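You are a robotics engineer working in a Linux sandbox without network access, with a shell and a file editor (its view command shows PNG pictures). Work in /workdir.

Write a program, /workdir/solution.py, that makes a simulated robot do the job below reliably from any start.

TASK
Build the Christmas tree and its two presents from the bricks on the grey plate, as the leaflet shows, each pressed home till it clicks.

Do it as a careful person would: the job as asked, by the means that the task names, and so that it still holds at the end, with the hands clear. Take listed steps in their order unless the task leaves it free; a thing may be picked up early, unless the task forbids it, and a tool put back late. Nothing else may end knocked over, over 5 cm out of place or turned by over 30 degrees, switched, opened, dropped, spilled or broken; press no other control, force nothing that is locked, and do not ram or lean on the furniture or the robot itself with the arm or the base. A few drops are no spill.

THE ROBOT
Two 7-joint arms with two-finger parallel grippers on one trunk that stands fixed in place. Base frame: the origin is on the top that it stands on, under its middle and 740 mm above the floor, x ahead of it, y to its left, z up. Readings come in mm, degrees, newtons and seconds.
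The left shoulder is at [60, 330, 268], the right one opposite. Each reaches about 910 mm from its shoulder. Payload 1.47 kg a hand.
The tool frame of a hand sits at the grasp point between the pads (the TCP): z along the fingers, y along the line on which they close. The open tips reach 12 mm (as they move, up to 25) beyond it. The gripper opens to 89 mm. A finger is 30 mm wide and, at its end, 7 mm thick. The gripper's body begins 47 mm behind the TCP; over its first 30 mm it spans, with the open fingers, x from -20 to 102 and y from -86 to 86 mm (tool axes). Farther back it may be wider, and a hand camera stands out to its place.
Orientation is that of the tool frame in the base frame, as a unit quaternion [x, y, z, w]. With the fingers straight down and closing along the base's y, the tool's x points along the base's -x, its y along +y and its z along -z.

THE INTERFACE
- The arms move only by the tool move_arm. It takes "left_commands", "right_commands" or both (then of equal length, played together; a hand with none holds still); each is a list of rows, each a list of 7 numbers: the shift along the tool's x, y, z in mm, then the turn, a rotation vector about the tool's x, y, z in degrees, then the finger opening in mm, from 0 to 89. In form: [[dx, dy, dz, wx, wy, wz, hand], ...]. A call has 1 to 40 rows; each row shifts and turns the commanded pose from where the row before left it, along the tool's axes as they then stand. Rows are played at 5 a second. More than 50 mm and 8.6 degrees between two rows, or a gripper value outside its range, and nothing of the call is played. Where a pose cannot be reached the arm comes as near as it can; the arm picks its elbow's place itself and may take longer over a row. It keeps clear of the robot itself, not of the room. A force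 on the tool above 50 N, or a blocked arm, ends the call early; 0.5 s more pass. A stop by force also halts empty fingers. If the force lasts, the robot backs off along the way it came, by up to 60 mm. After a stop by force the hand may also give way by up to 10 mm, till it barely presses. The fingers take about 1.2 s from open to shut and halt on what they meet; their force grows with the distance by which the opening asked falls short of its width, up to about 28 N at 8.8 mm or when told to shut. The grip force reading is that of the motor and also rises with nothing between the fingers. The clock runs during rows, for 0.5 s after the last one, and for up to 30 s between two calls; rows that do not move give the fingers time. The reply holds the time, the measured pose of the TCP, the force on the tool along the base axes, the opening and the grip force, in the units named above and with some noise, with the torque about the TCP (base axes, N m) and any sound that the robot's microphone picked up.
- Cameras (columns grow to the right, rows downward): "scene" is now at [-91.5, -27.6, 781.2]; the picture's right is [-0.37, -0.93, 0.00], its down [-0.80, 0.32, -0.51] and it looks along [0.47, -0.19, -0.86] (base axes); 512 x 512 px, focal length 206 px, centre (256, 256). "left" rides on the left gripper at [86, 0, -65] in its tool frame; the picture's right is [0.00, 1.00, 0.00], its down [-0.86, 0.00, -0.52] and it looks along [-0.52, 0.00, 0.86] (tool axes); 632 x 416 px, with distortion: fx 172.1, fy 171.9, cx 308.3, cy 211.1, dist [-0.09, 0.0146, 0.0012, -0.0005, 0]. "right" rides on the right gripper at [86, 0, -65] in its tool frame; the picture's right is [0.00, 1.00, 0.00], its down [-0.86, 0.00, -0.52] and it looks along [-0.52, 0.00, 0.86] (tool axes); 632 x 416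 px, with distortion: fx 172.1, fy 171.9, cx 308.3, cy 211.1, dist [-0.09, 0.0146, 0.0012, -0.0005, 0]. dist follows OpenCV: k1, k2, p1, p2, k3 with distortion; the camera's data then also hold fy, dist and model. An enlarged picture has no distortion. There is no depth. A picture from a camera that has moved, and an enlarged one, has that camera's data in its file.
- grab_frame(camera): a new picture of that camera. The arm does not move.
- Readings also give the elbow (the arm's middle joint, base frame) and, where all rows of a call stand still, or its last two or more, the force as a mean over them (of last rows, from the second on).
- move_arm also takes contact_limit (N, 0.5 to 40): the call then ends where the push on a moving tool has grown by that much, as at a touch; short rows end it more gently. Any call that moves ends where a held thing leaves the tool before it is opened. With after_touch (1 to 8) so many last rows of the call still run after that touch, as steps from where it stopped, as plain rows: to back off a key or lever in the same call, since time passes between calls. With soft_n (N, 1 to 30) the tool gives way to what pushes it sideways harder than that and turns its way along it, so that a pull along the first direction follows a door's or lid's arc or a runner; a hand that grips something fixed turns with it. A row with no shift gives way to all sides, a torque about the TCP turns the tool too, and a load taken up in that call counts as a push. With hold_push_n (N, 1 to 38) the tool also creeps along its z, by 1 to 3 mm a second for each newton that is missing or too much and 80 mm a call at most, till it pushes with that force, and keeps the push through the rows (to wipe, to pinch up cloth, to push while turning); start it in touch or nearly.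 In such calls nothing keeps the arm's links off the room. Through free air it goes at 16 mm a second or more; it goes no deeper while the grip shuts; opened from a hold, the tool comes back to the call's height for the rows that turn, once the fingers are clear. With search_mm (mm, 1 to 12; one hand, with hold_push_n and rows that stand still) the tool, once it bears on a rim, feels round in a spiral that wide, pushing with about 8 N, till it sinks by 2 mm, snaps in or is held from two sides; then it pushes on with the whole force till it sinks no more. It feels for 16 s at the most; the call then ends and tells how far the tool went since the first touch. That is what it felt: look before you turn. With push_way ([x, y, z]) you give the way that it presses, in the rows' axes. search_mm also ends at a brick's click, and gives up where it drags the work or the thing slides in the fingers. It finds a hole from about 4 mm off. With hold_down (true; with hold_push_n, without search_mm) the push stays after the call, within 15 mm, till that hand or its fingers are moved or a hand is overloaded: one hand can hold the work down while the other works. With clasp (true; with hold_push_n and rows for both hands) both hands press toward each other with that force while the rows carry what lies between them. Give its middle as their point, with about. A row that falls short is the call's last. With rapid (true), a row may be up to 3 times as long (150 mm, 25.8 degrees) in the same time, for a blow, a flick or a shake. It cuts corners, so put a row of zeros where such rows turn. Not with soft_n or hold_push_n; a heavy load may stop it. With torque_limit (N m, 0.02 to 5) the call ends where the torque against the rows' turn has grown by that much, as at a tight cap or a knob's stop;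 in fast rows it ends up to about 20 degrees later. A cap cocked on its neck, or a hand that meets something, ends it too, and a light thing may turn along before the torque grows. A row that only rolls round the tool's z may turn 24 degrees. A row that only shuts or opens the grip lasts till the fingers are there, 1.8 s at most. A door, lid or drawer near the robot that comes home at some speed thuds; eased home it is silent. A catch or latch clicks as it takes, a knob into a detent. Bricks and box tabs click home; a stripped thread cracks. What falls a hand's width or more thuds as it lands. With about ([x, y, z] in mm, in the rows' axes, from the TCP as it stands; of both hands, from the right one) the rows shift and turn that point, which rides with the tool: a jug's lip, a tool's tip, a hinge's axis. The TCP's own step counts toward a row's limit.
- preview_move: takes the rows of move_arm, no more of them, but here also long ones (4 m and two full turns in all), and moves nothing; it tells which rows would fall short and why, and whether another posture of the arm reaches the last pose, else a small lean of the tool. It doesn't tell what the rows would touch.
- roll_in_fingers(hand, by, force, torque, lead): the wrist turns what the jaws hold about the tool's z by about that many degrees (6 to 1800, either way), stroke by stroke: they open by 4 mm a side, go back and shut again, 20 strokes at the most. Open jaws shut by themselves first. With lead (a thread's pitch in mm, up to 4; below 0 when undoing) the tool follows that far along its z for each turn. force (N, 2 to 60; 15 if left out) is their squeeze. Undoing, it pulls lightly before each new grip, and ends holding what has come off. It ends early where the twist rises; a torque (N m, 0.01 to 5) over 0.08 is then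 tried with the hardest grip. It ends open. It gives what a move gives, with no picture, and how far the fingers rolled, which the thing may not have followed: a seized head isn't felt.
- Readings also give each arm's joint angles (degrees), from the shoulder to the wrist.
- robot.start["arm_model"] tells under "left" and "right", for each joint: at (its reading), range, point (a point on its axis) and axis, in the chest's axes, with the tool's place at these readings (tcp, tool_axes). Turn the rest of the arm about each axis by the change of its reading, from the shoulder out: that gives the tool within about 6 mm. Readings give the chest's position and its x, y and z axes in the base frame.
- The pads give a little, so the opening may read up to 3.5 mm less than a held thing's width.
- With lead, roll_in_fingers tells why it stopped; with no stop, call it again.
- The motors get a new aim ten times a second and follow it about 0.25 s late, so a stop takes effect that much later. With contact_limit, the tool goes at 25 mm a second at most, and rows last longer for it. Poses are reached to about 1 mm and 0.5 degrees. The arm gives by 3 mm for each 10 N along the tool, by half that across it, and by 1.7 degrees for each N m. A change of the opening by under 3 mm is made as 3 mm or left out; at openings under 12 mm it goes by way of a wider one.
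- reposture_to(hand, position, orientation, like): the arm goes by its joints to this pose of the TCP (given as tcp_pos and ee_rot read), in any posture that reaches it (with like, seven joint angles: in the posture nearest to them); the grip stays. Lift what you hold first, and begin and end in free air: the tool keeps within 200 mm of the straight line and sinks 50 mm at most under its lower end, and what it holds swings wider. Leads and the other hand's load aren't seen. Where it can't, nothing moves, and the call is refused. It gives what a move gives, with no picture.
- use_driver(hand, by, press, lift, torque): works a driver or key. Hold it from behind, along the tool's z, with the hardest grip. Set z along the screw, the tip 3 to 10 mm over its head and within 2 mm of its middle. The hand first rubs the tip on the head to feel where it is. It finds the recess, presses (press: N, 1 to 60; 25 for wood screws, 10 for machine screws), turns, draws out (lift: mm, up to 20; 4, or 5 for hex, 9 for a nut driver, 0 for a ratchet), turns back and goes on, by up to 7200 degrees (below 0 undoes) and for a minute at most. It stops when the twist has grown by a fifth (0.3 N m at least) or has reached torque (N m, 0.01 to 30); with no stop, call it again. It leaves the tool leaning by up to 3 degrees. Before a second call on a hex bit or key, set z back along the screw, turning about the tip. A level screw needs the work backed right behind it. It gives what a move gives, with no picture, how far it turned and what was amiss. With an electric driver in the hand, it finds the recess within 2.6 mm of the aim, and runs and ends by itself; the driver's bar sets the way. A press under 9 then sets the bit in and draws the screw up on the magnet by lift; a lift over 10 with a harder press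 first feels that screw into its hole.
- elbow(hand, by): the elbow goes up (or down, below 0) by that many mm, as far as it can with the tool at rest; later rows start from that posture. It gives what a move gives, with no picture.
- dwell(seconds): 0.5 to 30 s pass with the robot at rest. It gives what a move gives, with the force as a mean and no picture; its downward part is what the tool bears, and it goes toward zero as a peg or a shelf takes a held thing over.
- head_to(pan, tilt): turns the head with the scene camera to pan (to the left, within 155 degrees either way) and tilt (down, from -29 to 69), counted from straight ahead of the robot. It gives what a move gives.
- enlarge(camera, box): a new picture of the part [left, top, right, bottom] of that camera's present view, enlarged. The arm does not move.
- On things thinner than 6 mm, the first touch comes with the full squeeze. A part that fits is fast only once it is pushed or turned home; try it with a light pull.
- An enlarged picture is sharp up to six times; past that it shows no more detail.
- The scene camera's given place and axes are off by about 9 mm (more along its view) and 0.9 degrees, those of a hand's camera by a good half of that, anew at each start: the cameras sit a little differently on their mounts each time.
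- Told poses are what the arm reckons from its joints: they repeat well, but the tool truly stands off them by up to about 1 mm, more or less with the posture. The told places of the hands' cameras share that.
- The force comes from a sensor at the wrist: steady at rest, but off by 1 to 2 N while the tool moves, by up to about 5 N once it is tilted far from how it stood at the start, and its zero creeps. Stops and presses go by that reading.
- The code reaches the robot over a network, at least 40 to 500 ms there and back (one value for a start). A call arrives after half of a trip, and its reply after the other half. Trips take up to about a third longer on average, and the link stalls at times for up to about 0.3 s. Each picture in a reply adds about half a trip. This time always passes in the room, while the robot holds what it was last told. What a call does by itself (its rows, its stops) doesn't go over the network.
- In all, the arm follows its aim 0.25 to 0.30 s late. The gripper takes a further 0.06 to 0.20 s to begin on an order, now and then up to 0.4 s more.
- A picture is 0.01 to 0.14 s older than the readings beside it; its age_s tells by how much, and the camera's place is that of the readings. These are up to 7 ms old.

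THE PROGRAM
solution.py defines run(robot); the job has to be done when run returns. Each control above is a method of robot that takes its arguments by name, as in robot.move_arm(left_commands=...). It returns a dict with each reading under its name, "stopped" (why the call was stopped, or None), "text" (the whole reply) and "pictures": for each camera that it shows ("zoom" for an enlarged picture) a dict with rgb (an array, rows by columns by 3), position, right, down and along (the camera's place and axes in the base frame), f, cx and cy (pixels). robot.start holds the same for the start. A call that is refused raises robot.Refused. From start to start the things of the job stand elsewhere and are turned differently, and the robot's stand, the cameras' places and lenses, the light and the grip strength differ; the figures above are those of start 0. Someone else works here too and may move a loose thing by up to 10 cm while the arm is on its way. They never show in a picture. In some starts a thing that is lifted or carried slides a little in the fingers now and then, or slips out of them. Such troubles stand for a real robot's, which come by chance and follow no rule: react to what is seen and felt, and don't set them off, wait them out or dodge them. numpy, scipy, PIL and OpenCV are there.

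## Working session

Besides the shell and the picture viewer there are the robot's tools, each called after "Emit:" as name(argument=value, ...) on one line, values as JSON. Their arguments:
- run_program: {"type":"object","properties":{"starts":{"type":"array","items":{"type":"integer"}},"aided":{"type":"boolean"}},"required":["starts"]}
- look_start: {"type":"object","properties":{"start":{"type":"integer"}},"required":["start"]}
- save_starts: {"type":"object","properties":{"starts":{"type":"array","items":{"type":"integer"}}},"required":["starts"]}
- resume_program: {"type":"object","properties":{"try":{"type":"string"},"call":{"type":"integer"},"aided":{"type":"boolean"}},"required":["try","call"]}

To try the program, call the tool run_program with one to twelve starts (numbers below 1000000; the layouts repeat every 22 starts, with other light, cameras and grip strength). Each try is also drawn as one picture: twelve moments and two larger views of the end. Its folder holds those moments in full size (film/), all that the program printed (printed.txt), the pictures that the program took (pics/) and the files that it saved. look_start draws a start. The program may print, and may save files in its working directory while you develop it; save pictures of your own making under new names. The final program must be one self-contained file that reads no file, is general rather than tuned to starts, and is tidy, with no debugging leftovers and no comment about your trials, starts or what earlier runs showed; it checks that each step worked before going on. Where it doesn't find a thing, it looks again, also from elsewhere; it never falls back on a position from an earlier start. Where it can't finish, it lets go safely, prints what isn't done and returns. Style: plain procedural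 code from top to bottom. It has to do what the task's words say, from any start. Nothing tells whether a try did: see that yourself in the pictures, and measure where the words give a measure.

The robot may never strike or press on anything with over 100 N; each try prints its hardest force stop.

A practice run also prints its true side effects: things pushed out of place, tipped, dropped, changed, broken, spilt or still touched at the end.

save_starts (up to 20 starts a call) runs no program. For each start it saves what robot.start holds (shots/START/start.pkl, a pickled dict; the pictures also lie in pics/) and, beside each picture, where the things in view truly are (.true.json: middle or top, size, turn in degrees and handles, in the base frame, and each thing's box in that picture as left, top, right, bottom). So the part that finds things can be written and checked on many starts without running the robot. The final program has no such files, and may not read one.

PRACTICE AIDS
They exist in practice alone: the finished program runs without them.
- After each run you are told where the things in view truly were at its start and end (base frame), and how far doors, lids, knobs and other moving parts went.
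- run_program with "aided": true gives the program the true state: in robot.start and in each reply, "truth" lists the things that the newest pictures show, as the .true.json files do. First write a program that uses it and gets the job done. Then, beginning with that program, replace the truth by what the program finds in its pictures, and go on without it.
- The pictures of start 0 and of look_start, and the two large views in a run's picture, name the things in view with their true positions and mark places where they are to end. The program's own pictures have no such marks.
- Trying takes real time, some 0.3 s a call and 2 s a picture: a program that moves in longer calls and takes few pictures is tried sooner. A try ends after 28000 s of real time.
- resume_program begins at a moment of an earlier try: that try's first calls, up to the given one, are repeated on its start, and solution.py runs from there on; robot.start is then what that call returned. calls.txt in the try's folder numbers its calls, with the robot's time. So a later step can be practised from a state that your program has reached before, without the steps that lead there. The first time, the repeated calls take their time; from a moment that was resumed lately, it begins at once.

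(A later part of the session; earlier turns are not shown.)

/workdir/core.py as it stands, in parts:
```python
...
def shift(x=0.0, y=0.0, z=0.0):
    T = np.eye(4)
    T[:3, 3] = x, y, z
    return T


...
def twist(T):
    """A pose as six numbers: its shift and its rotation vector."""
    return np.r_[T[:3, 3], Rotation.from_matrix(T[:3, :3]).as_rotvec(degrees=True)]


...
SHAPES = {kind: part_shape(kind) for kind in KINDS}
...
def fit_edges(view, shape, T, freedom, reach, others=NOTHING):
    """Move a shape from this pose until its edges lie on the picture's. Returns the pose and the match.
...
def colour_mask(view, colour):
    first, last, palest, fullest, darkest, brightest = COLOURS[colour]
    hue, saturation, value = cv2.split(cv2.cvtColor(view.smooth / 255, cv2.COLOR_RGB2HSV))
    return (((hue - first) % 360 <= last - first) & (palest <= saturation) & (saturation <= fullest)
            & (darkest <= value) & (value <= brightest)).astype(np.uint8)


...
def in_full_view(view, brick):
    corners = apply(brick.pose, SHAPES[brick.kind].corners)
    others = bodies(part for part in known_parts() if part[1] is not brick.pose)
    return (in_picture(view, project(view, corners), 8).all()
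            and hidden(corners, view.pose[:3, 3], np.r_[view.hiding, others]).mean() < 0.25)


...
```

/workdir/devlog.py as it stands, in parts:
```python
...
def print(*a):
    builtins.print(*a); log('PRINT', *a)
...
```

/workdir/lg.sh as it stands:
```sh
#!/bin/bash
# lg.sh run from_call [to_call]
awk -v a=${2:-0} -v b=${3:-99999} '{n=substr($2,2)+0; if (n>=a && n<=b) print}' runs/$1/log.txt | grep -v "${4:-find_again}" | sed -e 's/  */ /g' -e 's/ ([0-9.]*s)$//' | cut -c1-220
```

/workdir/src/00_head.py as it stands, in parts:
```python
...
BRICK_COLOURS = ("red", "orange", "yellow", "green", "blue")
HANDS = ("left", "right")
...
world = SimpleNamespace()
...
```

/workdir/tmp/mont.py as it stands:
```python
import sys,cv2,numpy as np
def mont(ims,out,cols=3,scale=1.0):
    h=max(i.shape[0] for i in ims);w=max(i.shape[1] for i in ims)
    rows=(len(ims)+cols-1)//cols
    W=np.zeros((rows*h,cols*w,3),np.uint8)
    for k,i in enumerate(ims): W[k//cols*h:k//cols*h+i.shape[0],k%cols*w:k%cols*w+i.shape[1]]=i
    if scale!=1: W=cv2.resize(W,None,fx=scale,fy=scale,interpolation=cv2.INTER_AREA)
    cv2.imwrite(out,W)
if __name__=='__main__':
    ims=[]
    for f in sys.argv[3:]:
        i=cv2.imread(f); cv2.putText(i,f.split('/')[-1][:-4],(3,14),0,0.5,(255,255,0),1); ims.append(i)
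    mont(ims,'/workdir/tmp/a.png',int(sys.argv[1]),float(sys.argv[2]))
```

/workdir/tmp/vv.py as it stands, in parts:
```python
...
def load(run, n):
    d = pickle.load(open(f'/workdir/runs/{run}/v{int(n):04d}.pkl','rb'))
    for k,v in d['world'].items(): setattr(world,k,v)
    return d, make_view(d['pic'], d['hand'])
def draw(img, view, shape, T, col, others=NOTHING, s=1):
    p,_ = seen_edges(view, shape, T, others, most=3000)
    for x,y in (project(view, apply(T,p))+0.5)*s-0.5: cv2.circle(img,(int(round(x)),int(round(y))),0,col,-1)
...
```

```bash
cd /workdir && ./lg.sh 025_start29 325 380 'find_again\|search_build' | cut -c1-200; python3 tmp/vv.py -o 025_start29 $(grep "identify red" runs/025_start29/log.txt | awk '{print substr($2,2)}' | awk '$1>333' | head -2)
```

```text
 423.4 #327 plan_pick right red 2x2 [ 305.8 -267. 10. 3. 0.2] grip [ 5.54 0. 35.05 -0. 12. 0. ] gap 47 cost 6.0 q [ 12. -18. 0. 156. 2. 54. 8.]
 429.1 #332 look_at_held [ 5.9 0.06 34.53 0.02 12.22 -0.02] 0.92 gap 31.5
 429.1 #333 reposture_to {} stopped: stopped (right hand): the held thing left the tool; the commanded pose is now the measured one heard: thud {} []
 432.2 #333 hover TROUBLE the arm did not arrive: stopped (right hand): the held thing left the tool; the commanded pose is now the measured one
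 432.2 #333 build_step TROUBLE the arm did not arrive: stopped (right hand): the held thing left the tool; the commanded pose is now the measured one
 432.2 #333 PRINT Trouble with the red 2x2 brick: the arm did not arrive: stopped (right hand): the held thing left the tool; the commanded pose is now the measured one.
 435.3 #340 identify red [ 505. -335. 20.] 896 None False -> 2x2 [ 501.6 -333.2 10.7 35.4 6.7] 0.40
 435.3 #340 identify red [ 505. -335. 20.] 896 1 False -> 2x2 [ 509.1 -343.9 29.9 -144.8 90.2] 0.87
 435.3 #342 identify blue [ 670. -338. 20.] 1417 None False -> 2x2 [ 669.5 -337.7 10.4 25.7 0.5] 0.90
 435.3 #342 survey 2 missing {}
 435.3 #342 plan_pick left red 2x2 [ 509.1 -343.9 29.9 -144.8 90.2] grip [ 2.46 0.93 37.46 27.53 27.53 86.91] gap 54 cost 44.4 q [ 69. 46. -11. 88. -98. 19. 122.]
 473.0 #353 calibrate left [-2.19 -1.16 -2.79 -0.02 0.44 0.11] [ 483.2 -204.2 10. -0.7 0.4]
 478.7 #357 identify red [ 508. -339. 20.] 1284 None False -> 2x2 [ 505.9 -336.5 4.6 40.6 14.8] 0.28
 478.7 #357 identify red [ 508. -339. 20.] 1284 1 False -> 2x2 [ 497.9 -328.8 25.6 35.3 90.1] 0.80
 478.7 #357 plan_pick None
 478.7 #357 plan_pick None
 478.7 #357 build_step TROUBLE no hand can take it
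 478.7 #357 PRINT Trouble with the red 2x2 brick: no hand can take it.
 505.9 #368 identify red [ 505. -336. 20.] 896 None False -> 2x2 [ 504.1 -337.8 10.4 35.2 0.6] 0.29
 505.9 #368 identify red [ 505. -336. 20.] 896 1 False -> 2x2 [ 508.4 -344.1 29.3 -145. 90. ] 0.87
 505.9 #370 identify blue [ 669. -339. 20.] 1406 None False -> 2x2 [ 668.7 -338.5 9.9 25.4 0.4] 0.91
 505.9 #370 survey 2 missing {}
 505.9 #370 plan_pick left red 2x2 [ 508.4 -344.1 29.3 -145. 90. ] grip [ 2.43 0.93 37.48 27.44 27.44 86.93] gap 54 cost 44.4 q [ 69. 46. -11. 88. -98. 19. 122.]
 535.0 #376 identify red [ 508. -339. 20.] 1288 None False -> 2x2 [ 510.4 -340.6 -4.8 37.3 8.1] 0.35
 535.0 #376 identify red [ 508. -339. 20.] 1288 1 False -> 2x2 [ 498.2 -328.8 25.4 35.3 89.9] 0.81
 535.0 #376 plan_pick None
 535.0 #376 plan_pick None
 535.0 #376 build_step TROUBLE no hand can take it
 535.0 #376 PRINT Trouble with the red 2x2 brick: no hand can take it.
```

View /workdir/tmp/a.png

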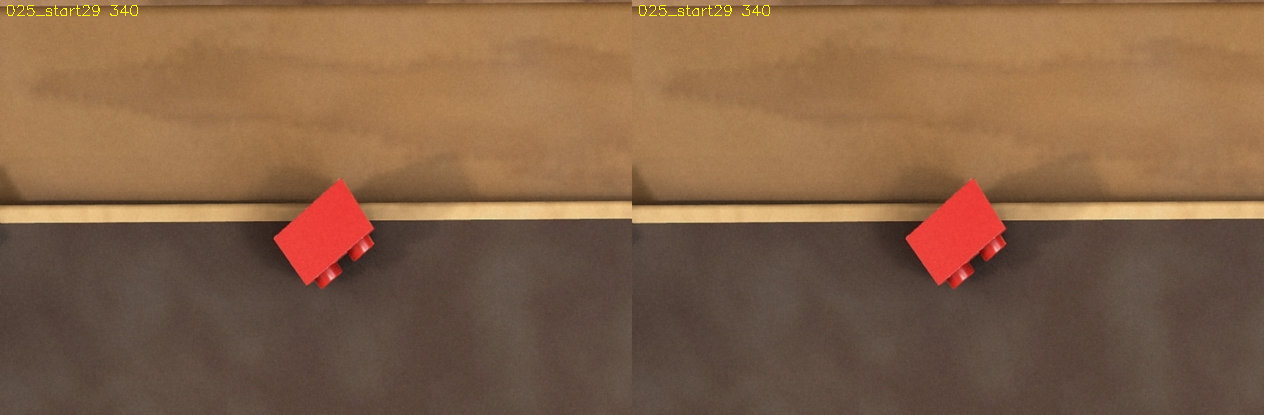

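```bash
cd /workdir && for r in 025_start28 025_start32 025_start43; do for n in $(grep "PRINT.*left the tool" runs/$r/log.txt | awk '{print substr($2,2)}'); do echo "$r $n"; ./lg.sh $r $((n-8)) $n 'find_again\|search_build\|identify\|TROUBLE\|PRINT\|look_at\|reposture' | tail -1 | cut -c1-90;  ./lg.sh $r $n $((n+40)) 'find_again\|search_build\|identify\|TROUBLE\|PRINT\|look_at\|reposture\|survey' | head -1 | cut -c1-150; done; done; sed -n '330,335p' runs/025_start29/calls.txt | cut -c1-260; python3 -c "
import pickle,json
d=pickle.load(open('shots/22/start.pkl','rb')); print(d.keys()); print(json.load(open('shots/22/pics/000_right.true.json'))if 1 else 0)" | cut -c1-900
```

```text
025_start28 174
 261.9 #168 plan_pick left green 2x4 [312.2 340.2 10.3 59.6 0.4] grip [ 5.54 0. 35.05 -0. 
 276.1 #187 plan_pick left green 2x4 [374.6 317.2 10.8 40.2 0.3] grip [-0. -0. 32.65 0. 0. -0. ] gap 47 cost 0.0 q [ 2. -18. -0. 158. -0. 40. 43.]
025_start32 173
 281.3 #167 plan_pick right green 2x4 [ 699.1 -201.1 9.9 176.6 0.4] grip [ 0. 0. 32.65 0. 
 296.1 #185 plan_pick right green 2x4 [ 600.5 -187. 10.1 -2.6 0.4] grip [ 0. 0. 32.65 0. -0. 0. ] gap 47 cost 0.0 q [ 15. 25. 0. 105. 0. 50. 17.]
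025_start32 219
 347.5 #213 plan_pick right green slope [ 612. -130.3 9.1 -179. 0.3] grip [ 0. 0. 32.65 -0
 365.7 #231 plan_pick right green slope [ 622.3 -178.6 11.1 -93. 1.2] grip [-0. -0. 32.65 0. 0. 0. ] gap 47 cost 0.0 q [ 15. 28. 0. 100. 1. 51. 107.]
025_start32 326
 518.9 #320 plan_pick right yellow round [ 115.1 -189. -0.6 62.6 1.1] grip [14. 0. 35.05 0
 538.9 #336 plan_pick right yellow round [ 164.6 -148.1 10.6 59. 0.6] grip [-0.95 -0. 33.38 0. 12. -0. ] gap 47 cost 5.0 q [ 59. -27. 0. 163. 1. 56. -
025_start43 55
 77.3 #49 plan_pick right red 2x4 [ 346.9 -138.2 10.5 120.2 0.1] grip [ 0. -0. 32.65 0. 0.
 92.8 #74 plan_pick right red 2x4 [ 457.6 -175.7 21.4 20.6 0.9] grip [-0. 0. 32.65 -0. 0. 0. ] gap 47 cost 0.0 q [ 21. 1. 0. 137. 1. 42. -0.]
025_start43 310
 382.6 #304 plan_pick right green 2x2 [ 182.9 -323.8 9.8 52.7 0.7] grip [ 19.31 0. 32.65 -
 401.9 #323 plan_pick right green 2x2 [ 268.7 -295.7 9.5 15.3 0.2] grip [ 5.54 0. 35.05 -0. 12. -0. ] gap 47 cost 6.0 q [ 11. -29. -0. 164. -1. 56. -4
330 427.9 s move_arm
331 429.1 s move_arm
332 429.2 s enlarge
333 432.2 s reposture_to
334 434.2 s move_arm
335 435.3 s reposture_to
dict_keys(['stopped', 'text', 't', 'left_tcp_pos', 'left_ee_rot', 'left_ft_force', 'left_moment', 'left_finger_gap', 'left_gripper_force', 'left_joint angles', 'left_elbow', 'right_tcp_pos', 'right_ee_rot', 'right_ft_force', 'right_moment', 'right_finger_gap', 'right_gripper_force', 'right_joint angles', 'right_elbow', 'chest position', 'chest axes', 'head pan, tilt', 'pictures', 'arm_model'])
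{'time_s': 0.0, 'things': [{'name': 'grey base plate', 'centre': [482.0, -206.0, 15.0], 'size': [128.0, 96.0, 11.0], 'yaw': 0.0, 'tilt': 0, 'foot_top_z': [10.0, 21.0], 'box': [333, 188, 374, 229]}, {'name': 'red two-by-four brick', 'centre': [191.0, -154.0, 22.0], 'size': [64.0, 32.0, 23.0], 'yaw': 75.0, 'tilt': 0, 'foot_top_z': [10.0, 33.0], 'box': [375, 69, 417, 101]}, {'name': 'green two-by-six brick', 'centre': [636.0, -318.0, 22.0], 'size': [96.0, 32.0, 23.0], 'yaw': -4.0, 'tilt': 0, 'foot_top_z': [10.0, 33.0], 'box': [305, 239, 318, 266]}, {'name': 'orange two-by-two brick', 'centre': [333.0, -135.0, 22.0], 'size': [32.0, 32.0, 23.0], 'yaw': 176.0, 'tilt': 0, 'foot_top_z': [10.0, 33.0], 'box': [381, 149, 401, 166]}, {'name': 'green two-by-two sloped brick', 'centre': [326.0, -202.0, 22.0], 'size': [32.0, 32.0, 23.0], 'yaw': -55.0, 'tilt': 0, 'foot_top_z': [10.0, 33.0], 'box': [352,
```

```bash
cd /workdir && cat > tmp/c1.py <<'EOF'
import sys,json,glob; sys.path.insert(0,'/workdir/tmp')
from dl import *
import os
S={c:[] for c in BRICK_COLOURS+('grey','mat','wood')}; crops=[]
starts=sorted(int(s) for s in os.listdir('shots'))
for s in starts:
    d=pickle.load(open(f'shots/{s}/start.pkl','rb'))
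    for cam in HANDS:
        P=d['pictures'][cam]; th=json.load(open(f'shots/{s}/pics/000_{cam}.true.json'))['things']
        hsv=cv2.cvtColor(cv2.GaussianBlur(P['rgb'].astype(np.float32),(0,0),0.7)/255,cv2.COLOR_RGB2HSV)
        for t in th:
            c=t['name'].split()[0]
            l,tp,r,b=t['box']
            if c not in S or r-l<14 or b-tp<12: continue
            cx,cy=(l+r)//2,(tp+b)//2; k=max(2,min(r-l,b-tp)//5)
            px=hsv[cy-k:cy+k+1,cx-k:cx+k+1].reshape(-1,3).copy()
            if not len(px): continue
            px[:,0]=np.where(px[:,0]>300,px[:,0]-360,px[:,0])
            m=np.median(px,0)
            if m[2]<0.17: continue
            S[c].append((*m,s,cam=='left'))
for c,v in S.items():
    if v:
        v=np.array(v); print(c,len(v)); 
        for i,n in enumerate('HSV'): print('   ',n,np.percentile(v[:,i],[0,2,10,50,90,98,100]), v[v[:,i].argmin(),3:], v[v[:,i].argmax(),3:])
pickle.dump(S,open('tmp/c1.pkl','wb'))
EOF
python3 tmp/c1.py
```

```text
Traceback (most recent call last):
  File "/workdir/tmp/c1.py", line 13, in <module>
    l,tp,r,b=t['box']
             ~^^^^^^^
KeyError: 'box'
```

```bash
cd /workdir && sed -i "s/            l,tp,r,b=t\['box'\]/            if 'box' not in t: continue\n            l,tp,r,b=t['box']/" tmp/c1.py && python3 tmp/c1.py
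```

```text
red 193
    H [ -6.42  -3.66   0.25   2.04   3.19  22.1  202.2 ] [35.  1.] [27.  0.]
    S [0.   0.08 0.45 0.8  0.87 0.89 0.91] [44.  1.] [17.  0.]
    V [0.24 0.36 0.46 0.66 0.86 0.92 1.  ] [51.  0.] [44.  1.]
orange 112
    H [17.08 18.35 20.03 22.64 25.12 27.74 31.77] [63.  1.] [2. 0.]
    S [0.25 0.4  0.57 0.84 0.9  0.91 0.92] [59.  0.] [44.  0.]
    V [0.47 0.58 0.66 0.82 0.97 0.99 1.  ] [13.  0.] [16.  0.]
yellow 62
    H [ -0.55   3.98  32.91  38.12  42.14 103.71 154.82] [11.  1.] [7. 1.]
    S [0.   0.   0.37 0.8  0.93 0.95 0.96] [11.  1.] [50.  0.]
    V [0.31 0.45 0.57 0.76 0.95 1.   1.  ] [53.  0.] [9. 1.]
green 681
    H [ 19.69 113.96 126.35 132.97 137.98 142.32 208.47] [66.  0.] [7. 0.]
    S [0.01 0.23 0.45 0.66 0.72 0.76 0.78] [7. 0.] [71.  1.]
    V [0.17 0.26 0.34 0.49 0.68 0.82 0.99] [26.  0.] [59.  0.]
blue 95
    H [ 25.11 185.97 219.79 221.09 223.35 225.87 228.92] [13.  0.] [7. 0.]
    S [0.18 0.27 0.53 0.75 0.82 0.86 0.88] [6. 0.] [65.  1.]
    V [0.23 0.38 0.45 0.59 0.74 0.84 0.99] [6. 0.] [59.  0.]
grey 123
    H [-20.68  14.46  31.5  121.88 210.66 224.94 261.37] [60.  1.] [30.  0.]
    S [0.01 0.01 0.02 0.06 0.11 0.14 0.22] [26.  1.] [6. 0.]
    V [0.28 0.32 0.37 0.52 0.68 0.81 0.89] [53.  1.] [13.  1.]
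```

```bash
cd /workdir && cat > tmp/c2.py <<'EOF'
import sys,json,glob; sys.path.insert(0,'/workdir/tmp')
from dl import *
import os
starts=sorted(int(s) for s in os.listdir('shots'))
R={c:[] for c in BRICK_COLOURS}; W=[]
for s in starts:
    d=pickle.load(open(f'shots/{s}/start.pkl','rb'))
    for cam in HANDS:
        P=d['pictures'][cam]; th=json.load(open(f'shots/{s}/pics/000_{cam}.true.json'))['things']
        v=SimpleNamespace(smooth=cv2.GaussianBlur(P['rgb'].astype(np.float32),(0,0),0.5))
        hsv=cv2.cvtColor(v.smooth/255,cv2.COLOR_RGB2HSV)
        w=(hsv[...,0]>15)&(hsv[...,0]<45)&(hsv[...,1]>0.35)&(hsv[...,2]>0.35); w[300:]=0; w[:,:150]=0; w[:,480:]=0
        W.append((s,cam=='left',*np.percentile(hsv[w][:,1],[50,95]),np.median(hsv[w][:,0]),np.median(hsv[w][:,2])))
        for t in th:
            c=t['name'].split()[0]
            if 'box' not in t or c not in R: continue
            l,tp,r,b=t['box']
            if r-l<14 or b-tp<12: continue
            crop=P['rgb'][max(0,tp-4):b+4,max(0,l-4):r+4]
            if hsv[tp:b,l:r,2].mean()<0.22: continue
            R[c].append((colour_mask(v,c)[tp:b,l:r].mean(),s,cam,crop))
W=np.array(W); print('wood S50,S95,H,V'); print(np.percentile(W[:,2:],[0,5,50,95,100],axis=0))
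rows=[]
for c,v in R.items():
    v.sort(key=lambda x:x[0]); print(c,len(v),[(round(float(x[0]),2),x[1],x[2][0]) for x in v[:12]])
    rows.append(np.hstack([cv2.resize(x[3],(100,100),interpolation=cv2.INTER_CUBIC) for x in v[:12]]))
cv2.imwrite('tmp/a.png',np.vstack(rows)[...,::-1])
EOF
python3 tmp/c2.py
```

```text
wood S50,S95,H,V
[[ 0.39  0.46 24.44  0.39]
 [ 0.45  0.54 25.99  0.41]
 [ 0.52  0.63 29.35  0.57]
 [ 0.58  0.73 31.91  0.73]
 [ 0.6   0.77 35.94  0.78]]
red 204 [(0.0, 10, 'l'), (0.18, 6, 'l'), (0.23, 3, 'l'), (0.23, 13, 'l'), (0.28, 13, 'l'), (0.28, 8, 'l'), (0.32, 12, 'l'), (0.37, 8, 'r'), (0.37, 14, 'l'), (0.42, 6, 'l'), (0.43, 11, 'l'), (0.48, 3, 'r')]/workdir/tmp/c2.py:20: RuntimeWarning: Mean of empty slice.
  if hsv[tp:b,l:r,2].mean()<0.22: continue
numpy/_core/_methods.py:144: RuntimeWarning: invalid value encountered in divide
  ret = ret.dtype.type(ret / rcount)
/workdir/tmp/c2.py:21: RuntimeWarning: Mean of empty slice.
  R[c].append((colour_mask(v,c)[tp:b,l:r].mean(),s,cam,crop))
numpy/_core/_methods.py:144: RuntimeWarning: invalid value encountered in scalar divide
  ret = ret.dtype.type(ret / rcount)
Traceback (most recent call last):
  File "/workdir/tmp/c2.py", line 26, in <module>
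    rows.append(np.hstack([cv2.resize(x[3],(100,100),interpolation=cv2.INTER_CUBIC) for x in v[:12]]))
                           ~~~~~~~~~~^^^^^^^^^^^^^^^^^^^^^^^^^^^^^^^^^^^^^^^^^^^^^^
cv2.error: OpenCV(4.12.0) /io/opencv/modules/imgproc/src/resize.cpp:4208: error: (-215:Assertion failed) !ssize.empty() in function 'resize'
```

View /workdir/tmp/a.png

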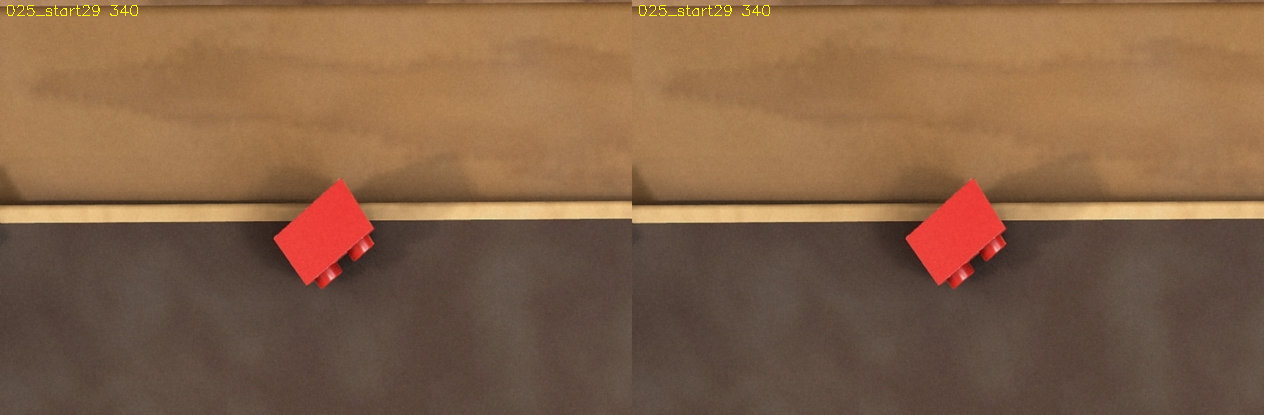

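```bash
cd /workdir && sed -i "s/            if r-l<14 or b-tp<12: continue/            if r-l<14 or b-tp<12 or l<0 or tp<0 or r>631 or b>415: continue/" tmp/c2.py && python3 tmp/c2.py
```

```text
wood S50,S95,H,V
[[ 0.39  0.46 24.44  0.39]
 [ 0.45  0.54 25.99  0.41]
 [ 0.52  0.63 29.35  0.57]
 [ 0.58  0.73 31.91  0.73]
 [ 0.6   0.77 35.94  0.78]]
red 180 [(0.09, 47, 'l'), (0.16, 69, 'l'), (0.18, 6, 'l'), (0.2, 57, 'l'), (0.23, 3, 'l'), (0.23, 13, 'l'), (0.24, 34, 'l'), (0.25, 35, 'l'), (0.28, 13, 'l'), (0.28, 8, 'l'), (0.32, 12, 'l'), (0.33, 64, 'l')]
orange 112 [(0.12, 10, 'l'), (0.13, 59, 'r'), (0.14, 47, 'l'), (0.15, 8, 'r'), (0.17, 38, 'l'), (0.18, 35, 'l'), (0.19, 20, 'l'), (0.19, 52, 'r'), (0.19, 36, 'l'), (0.2, 69, 'l'), (0.2, 6, 'l'), (0.21, 15, 'r')]
yellow 49 [(0.01, 63, 'r'), (0.11, 19, 'r'), (0.16, 47, 'l'), (0.16, 34, 'l'), (0.16, 19, 'l'), (0.17, 41, 'l'), (0.18, 69, 'l'), (0.18, 47, 'r'), (0.19, 38, 'l'), (0.2, 63, 'l'), (0.2, 36, 'l'), (0.2, 12, 'l')]
green 654 [(0.08, 62, 'r'), (0.09, 15, 'l'), (0.19, 59, 'l'), (0.22, 69, 'l'), (0.22, 6, 'l'), (0.23, 47, 'l'), (0.29, 38, 'l'), (0.31, 7, 'r'), (0.32, 34, 'l'), (0.35, 20, 'r'), (0.35, 3, 'l'), (0.36, 13, 'r')]
blue 90 [(0.16, 7, 'r'), (0.34, 55, 'r'), (0.41, 71, 'r'), (0.42, 17, 'l'), (0.42, 15, 'r'), (0.43, 55, 'l'), (0.43, 17, 'r'), (0.43, 50, 'l'), (0.43, 68, 'l'), (0.43, 61, 'l'), (0.44, 1, 'r'), (0.45, 46, 'l')]
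```

View /workdir/tmp/a.png

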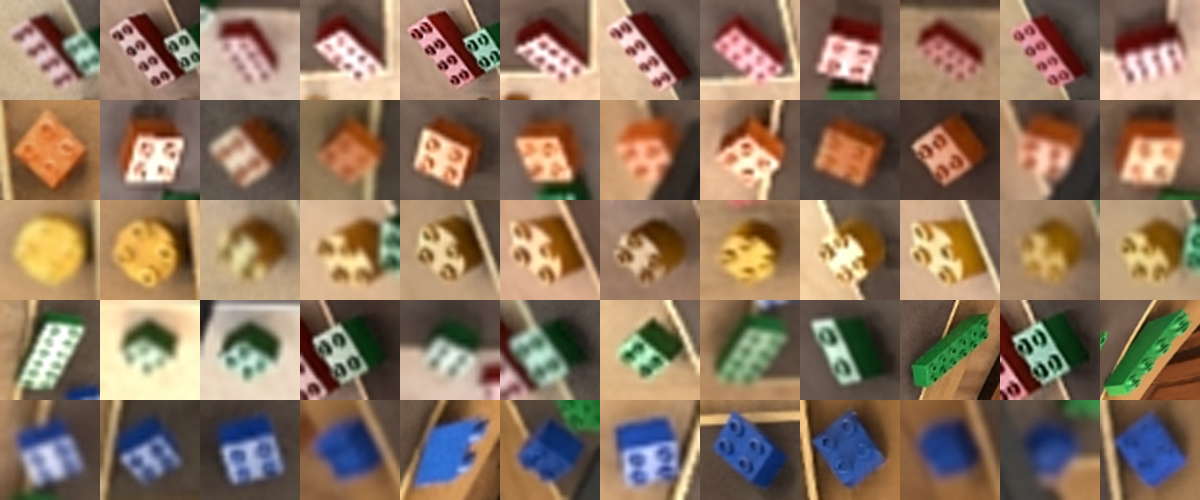

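```bash
cd /workdir && cat > tmp/c3.py <<'EOF'
import sys; sys.path.insert(0,'/workdir/tmp')
from vv import *
np.set_printoptions(precision=2, suppress=True, linewidth=220)
d,view=load('025_start29',357)
img=cv2.resize(d['pic']['rgb'][...,::-1].copy(),None,fx=2,fy=2,interpolation=cv2.INTER_CUBIC)
b=[b for b in world.loose if b.colour=='red'][0]
print(in_full_view(view,b))
T,m=fit_edges(view,SHAPES['2x2'],b.pose,(4,4,2,4,4,4),3); print(twist(T),m)
draw(img,view,SHAPES['2x2'],b.pose,(255,255,0),s=2)
T,m=fit_edges(view,SHAPES['2x2'],shift(-1,2,-4)@b.pose,(4,4,2,4,4,4),3); print(twist(T),m)
draw(img,view,SHAPES['2x2'],T,(255,255,255),s=2)
cv2.imwrite('tmp/a.png',img[100:700,300:1000])
EOF
python3 tmp/c3.py
```

```text
True
[ 509.11 -344.44   25.7    34.09 -107.08 -106.43] 0.7398909383417456
[ 509.11 -344.43   25.68   34.08 -107.04 -106.49] 0.7402958299456935
```

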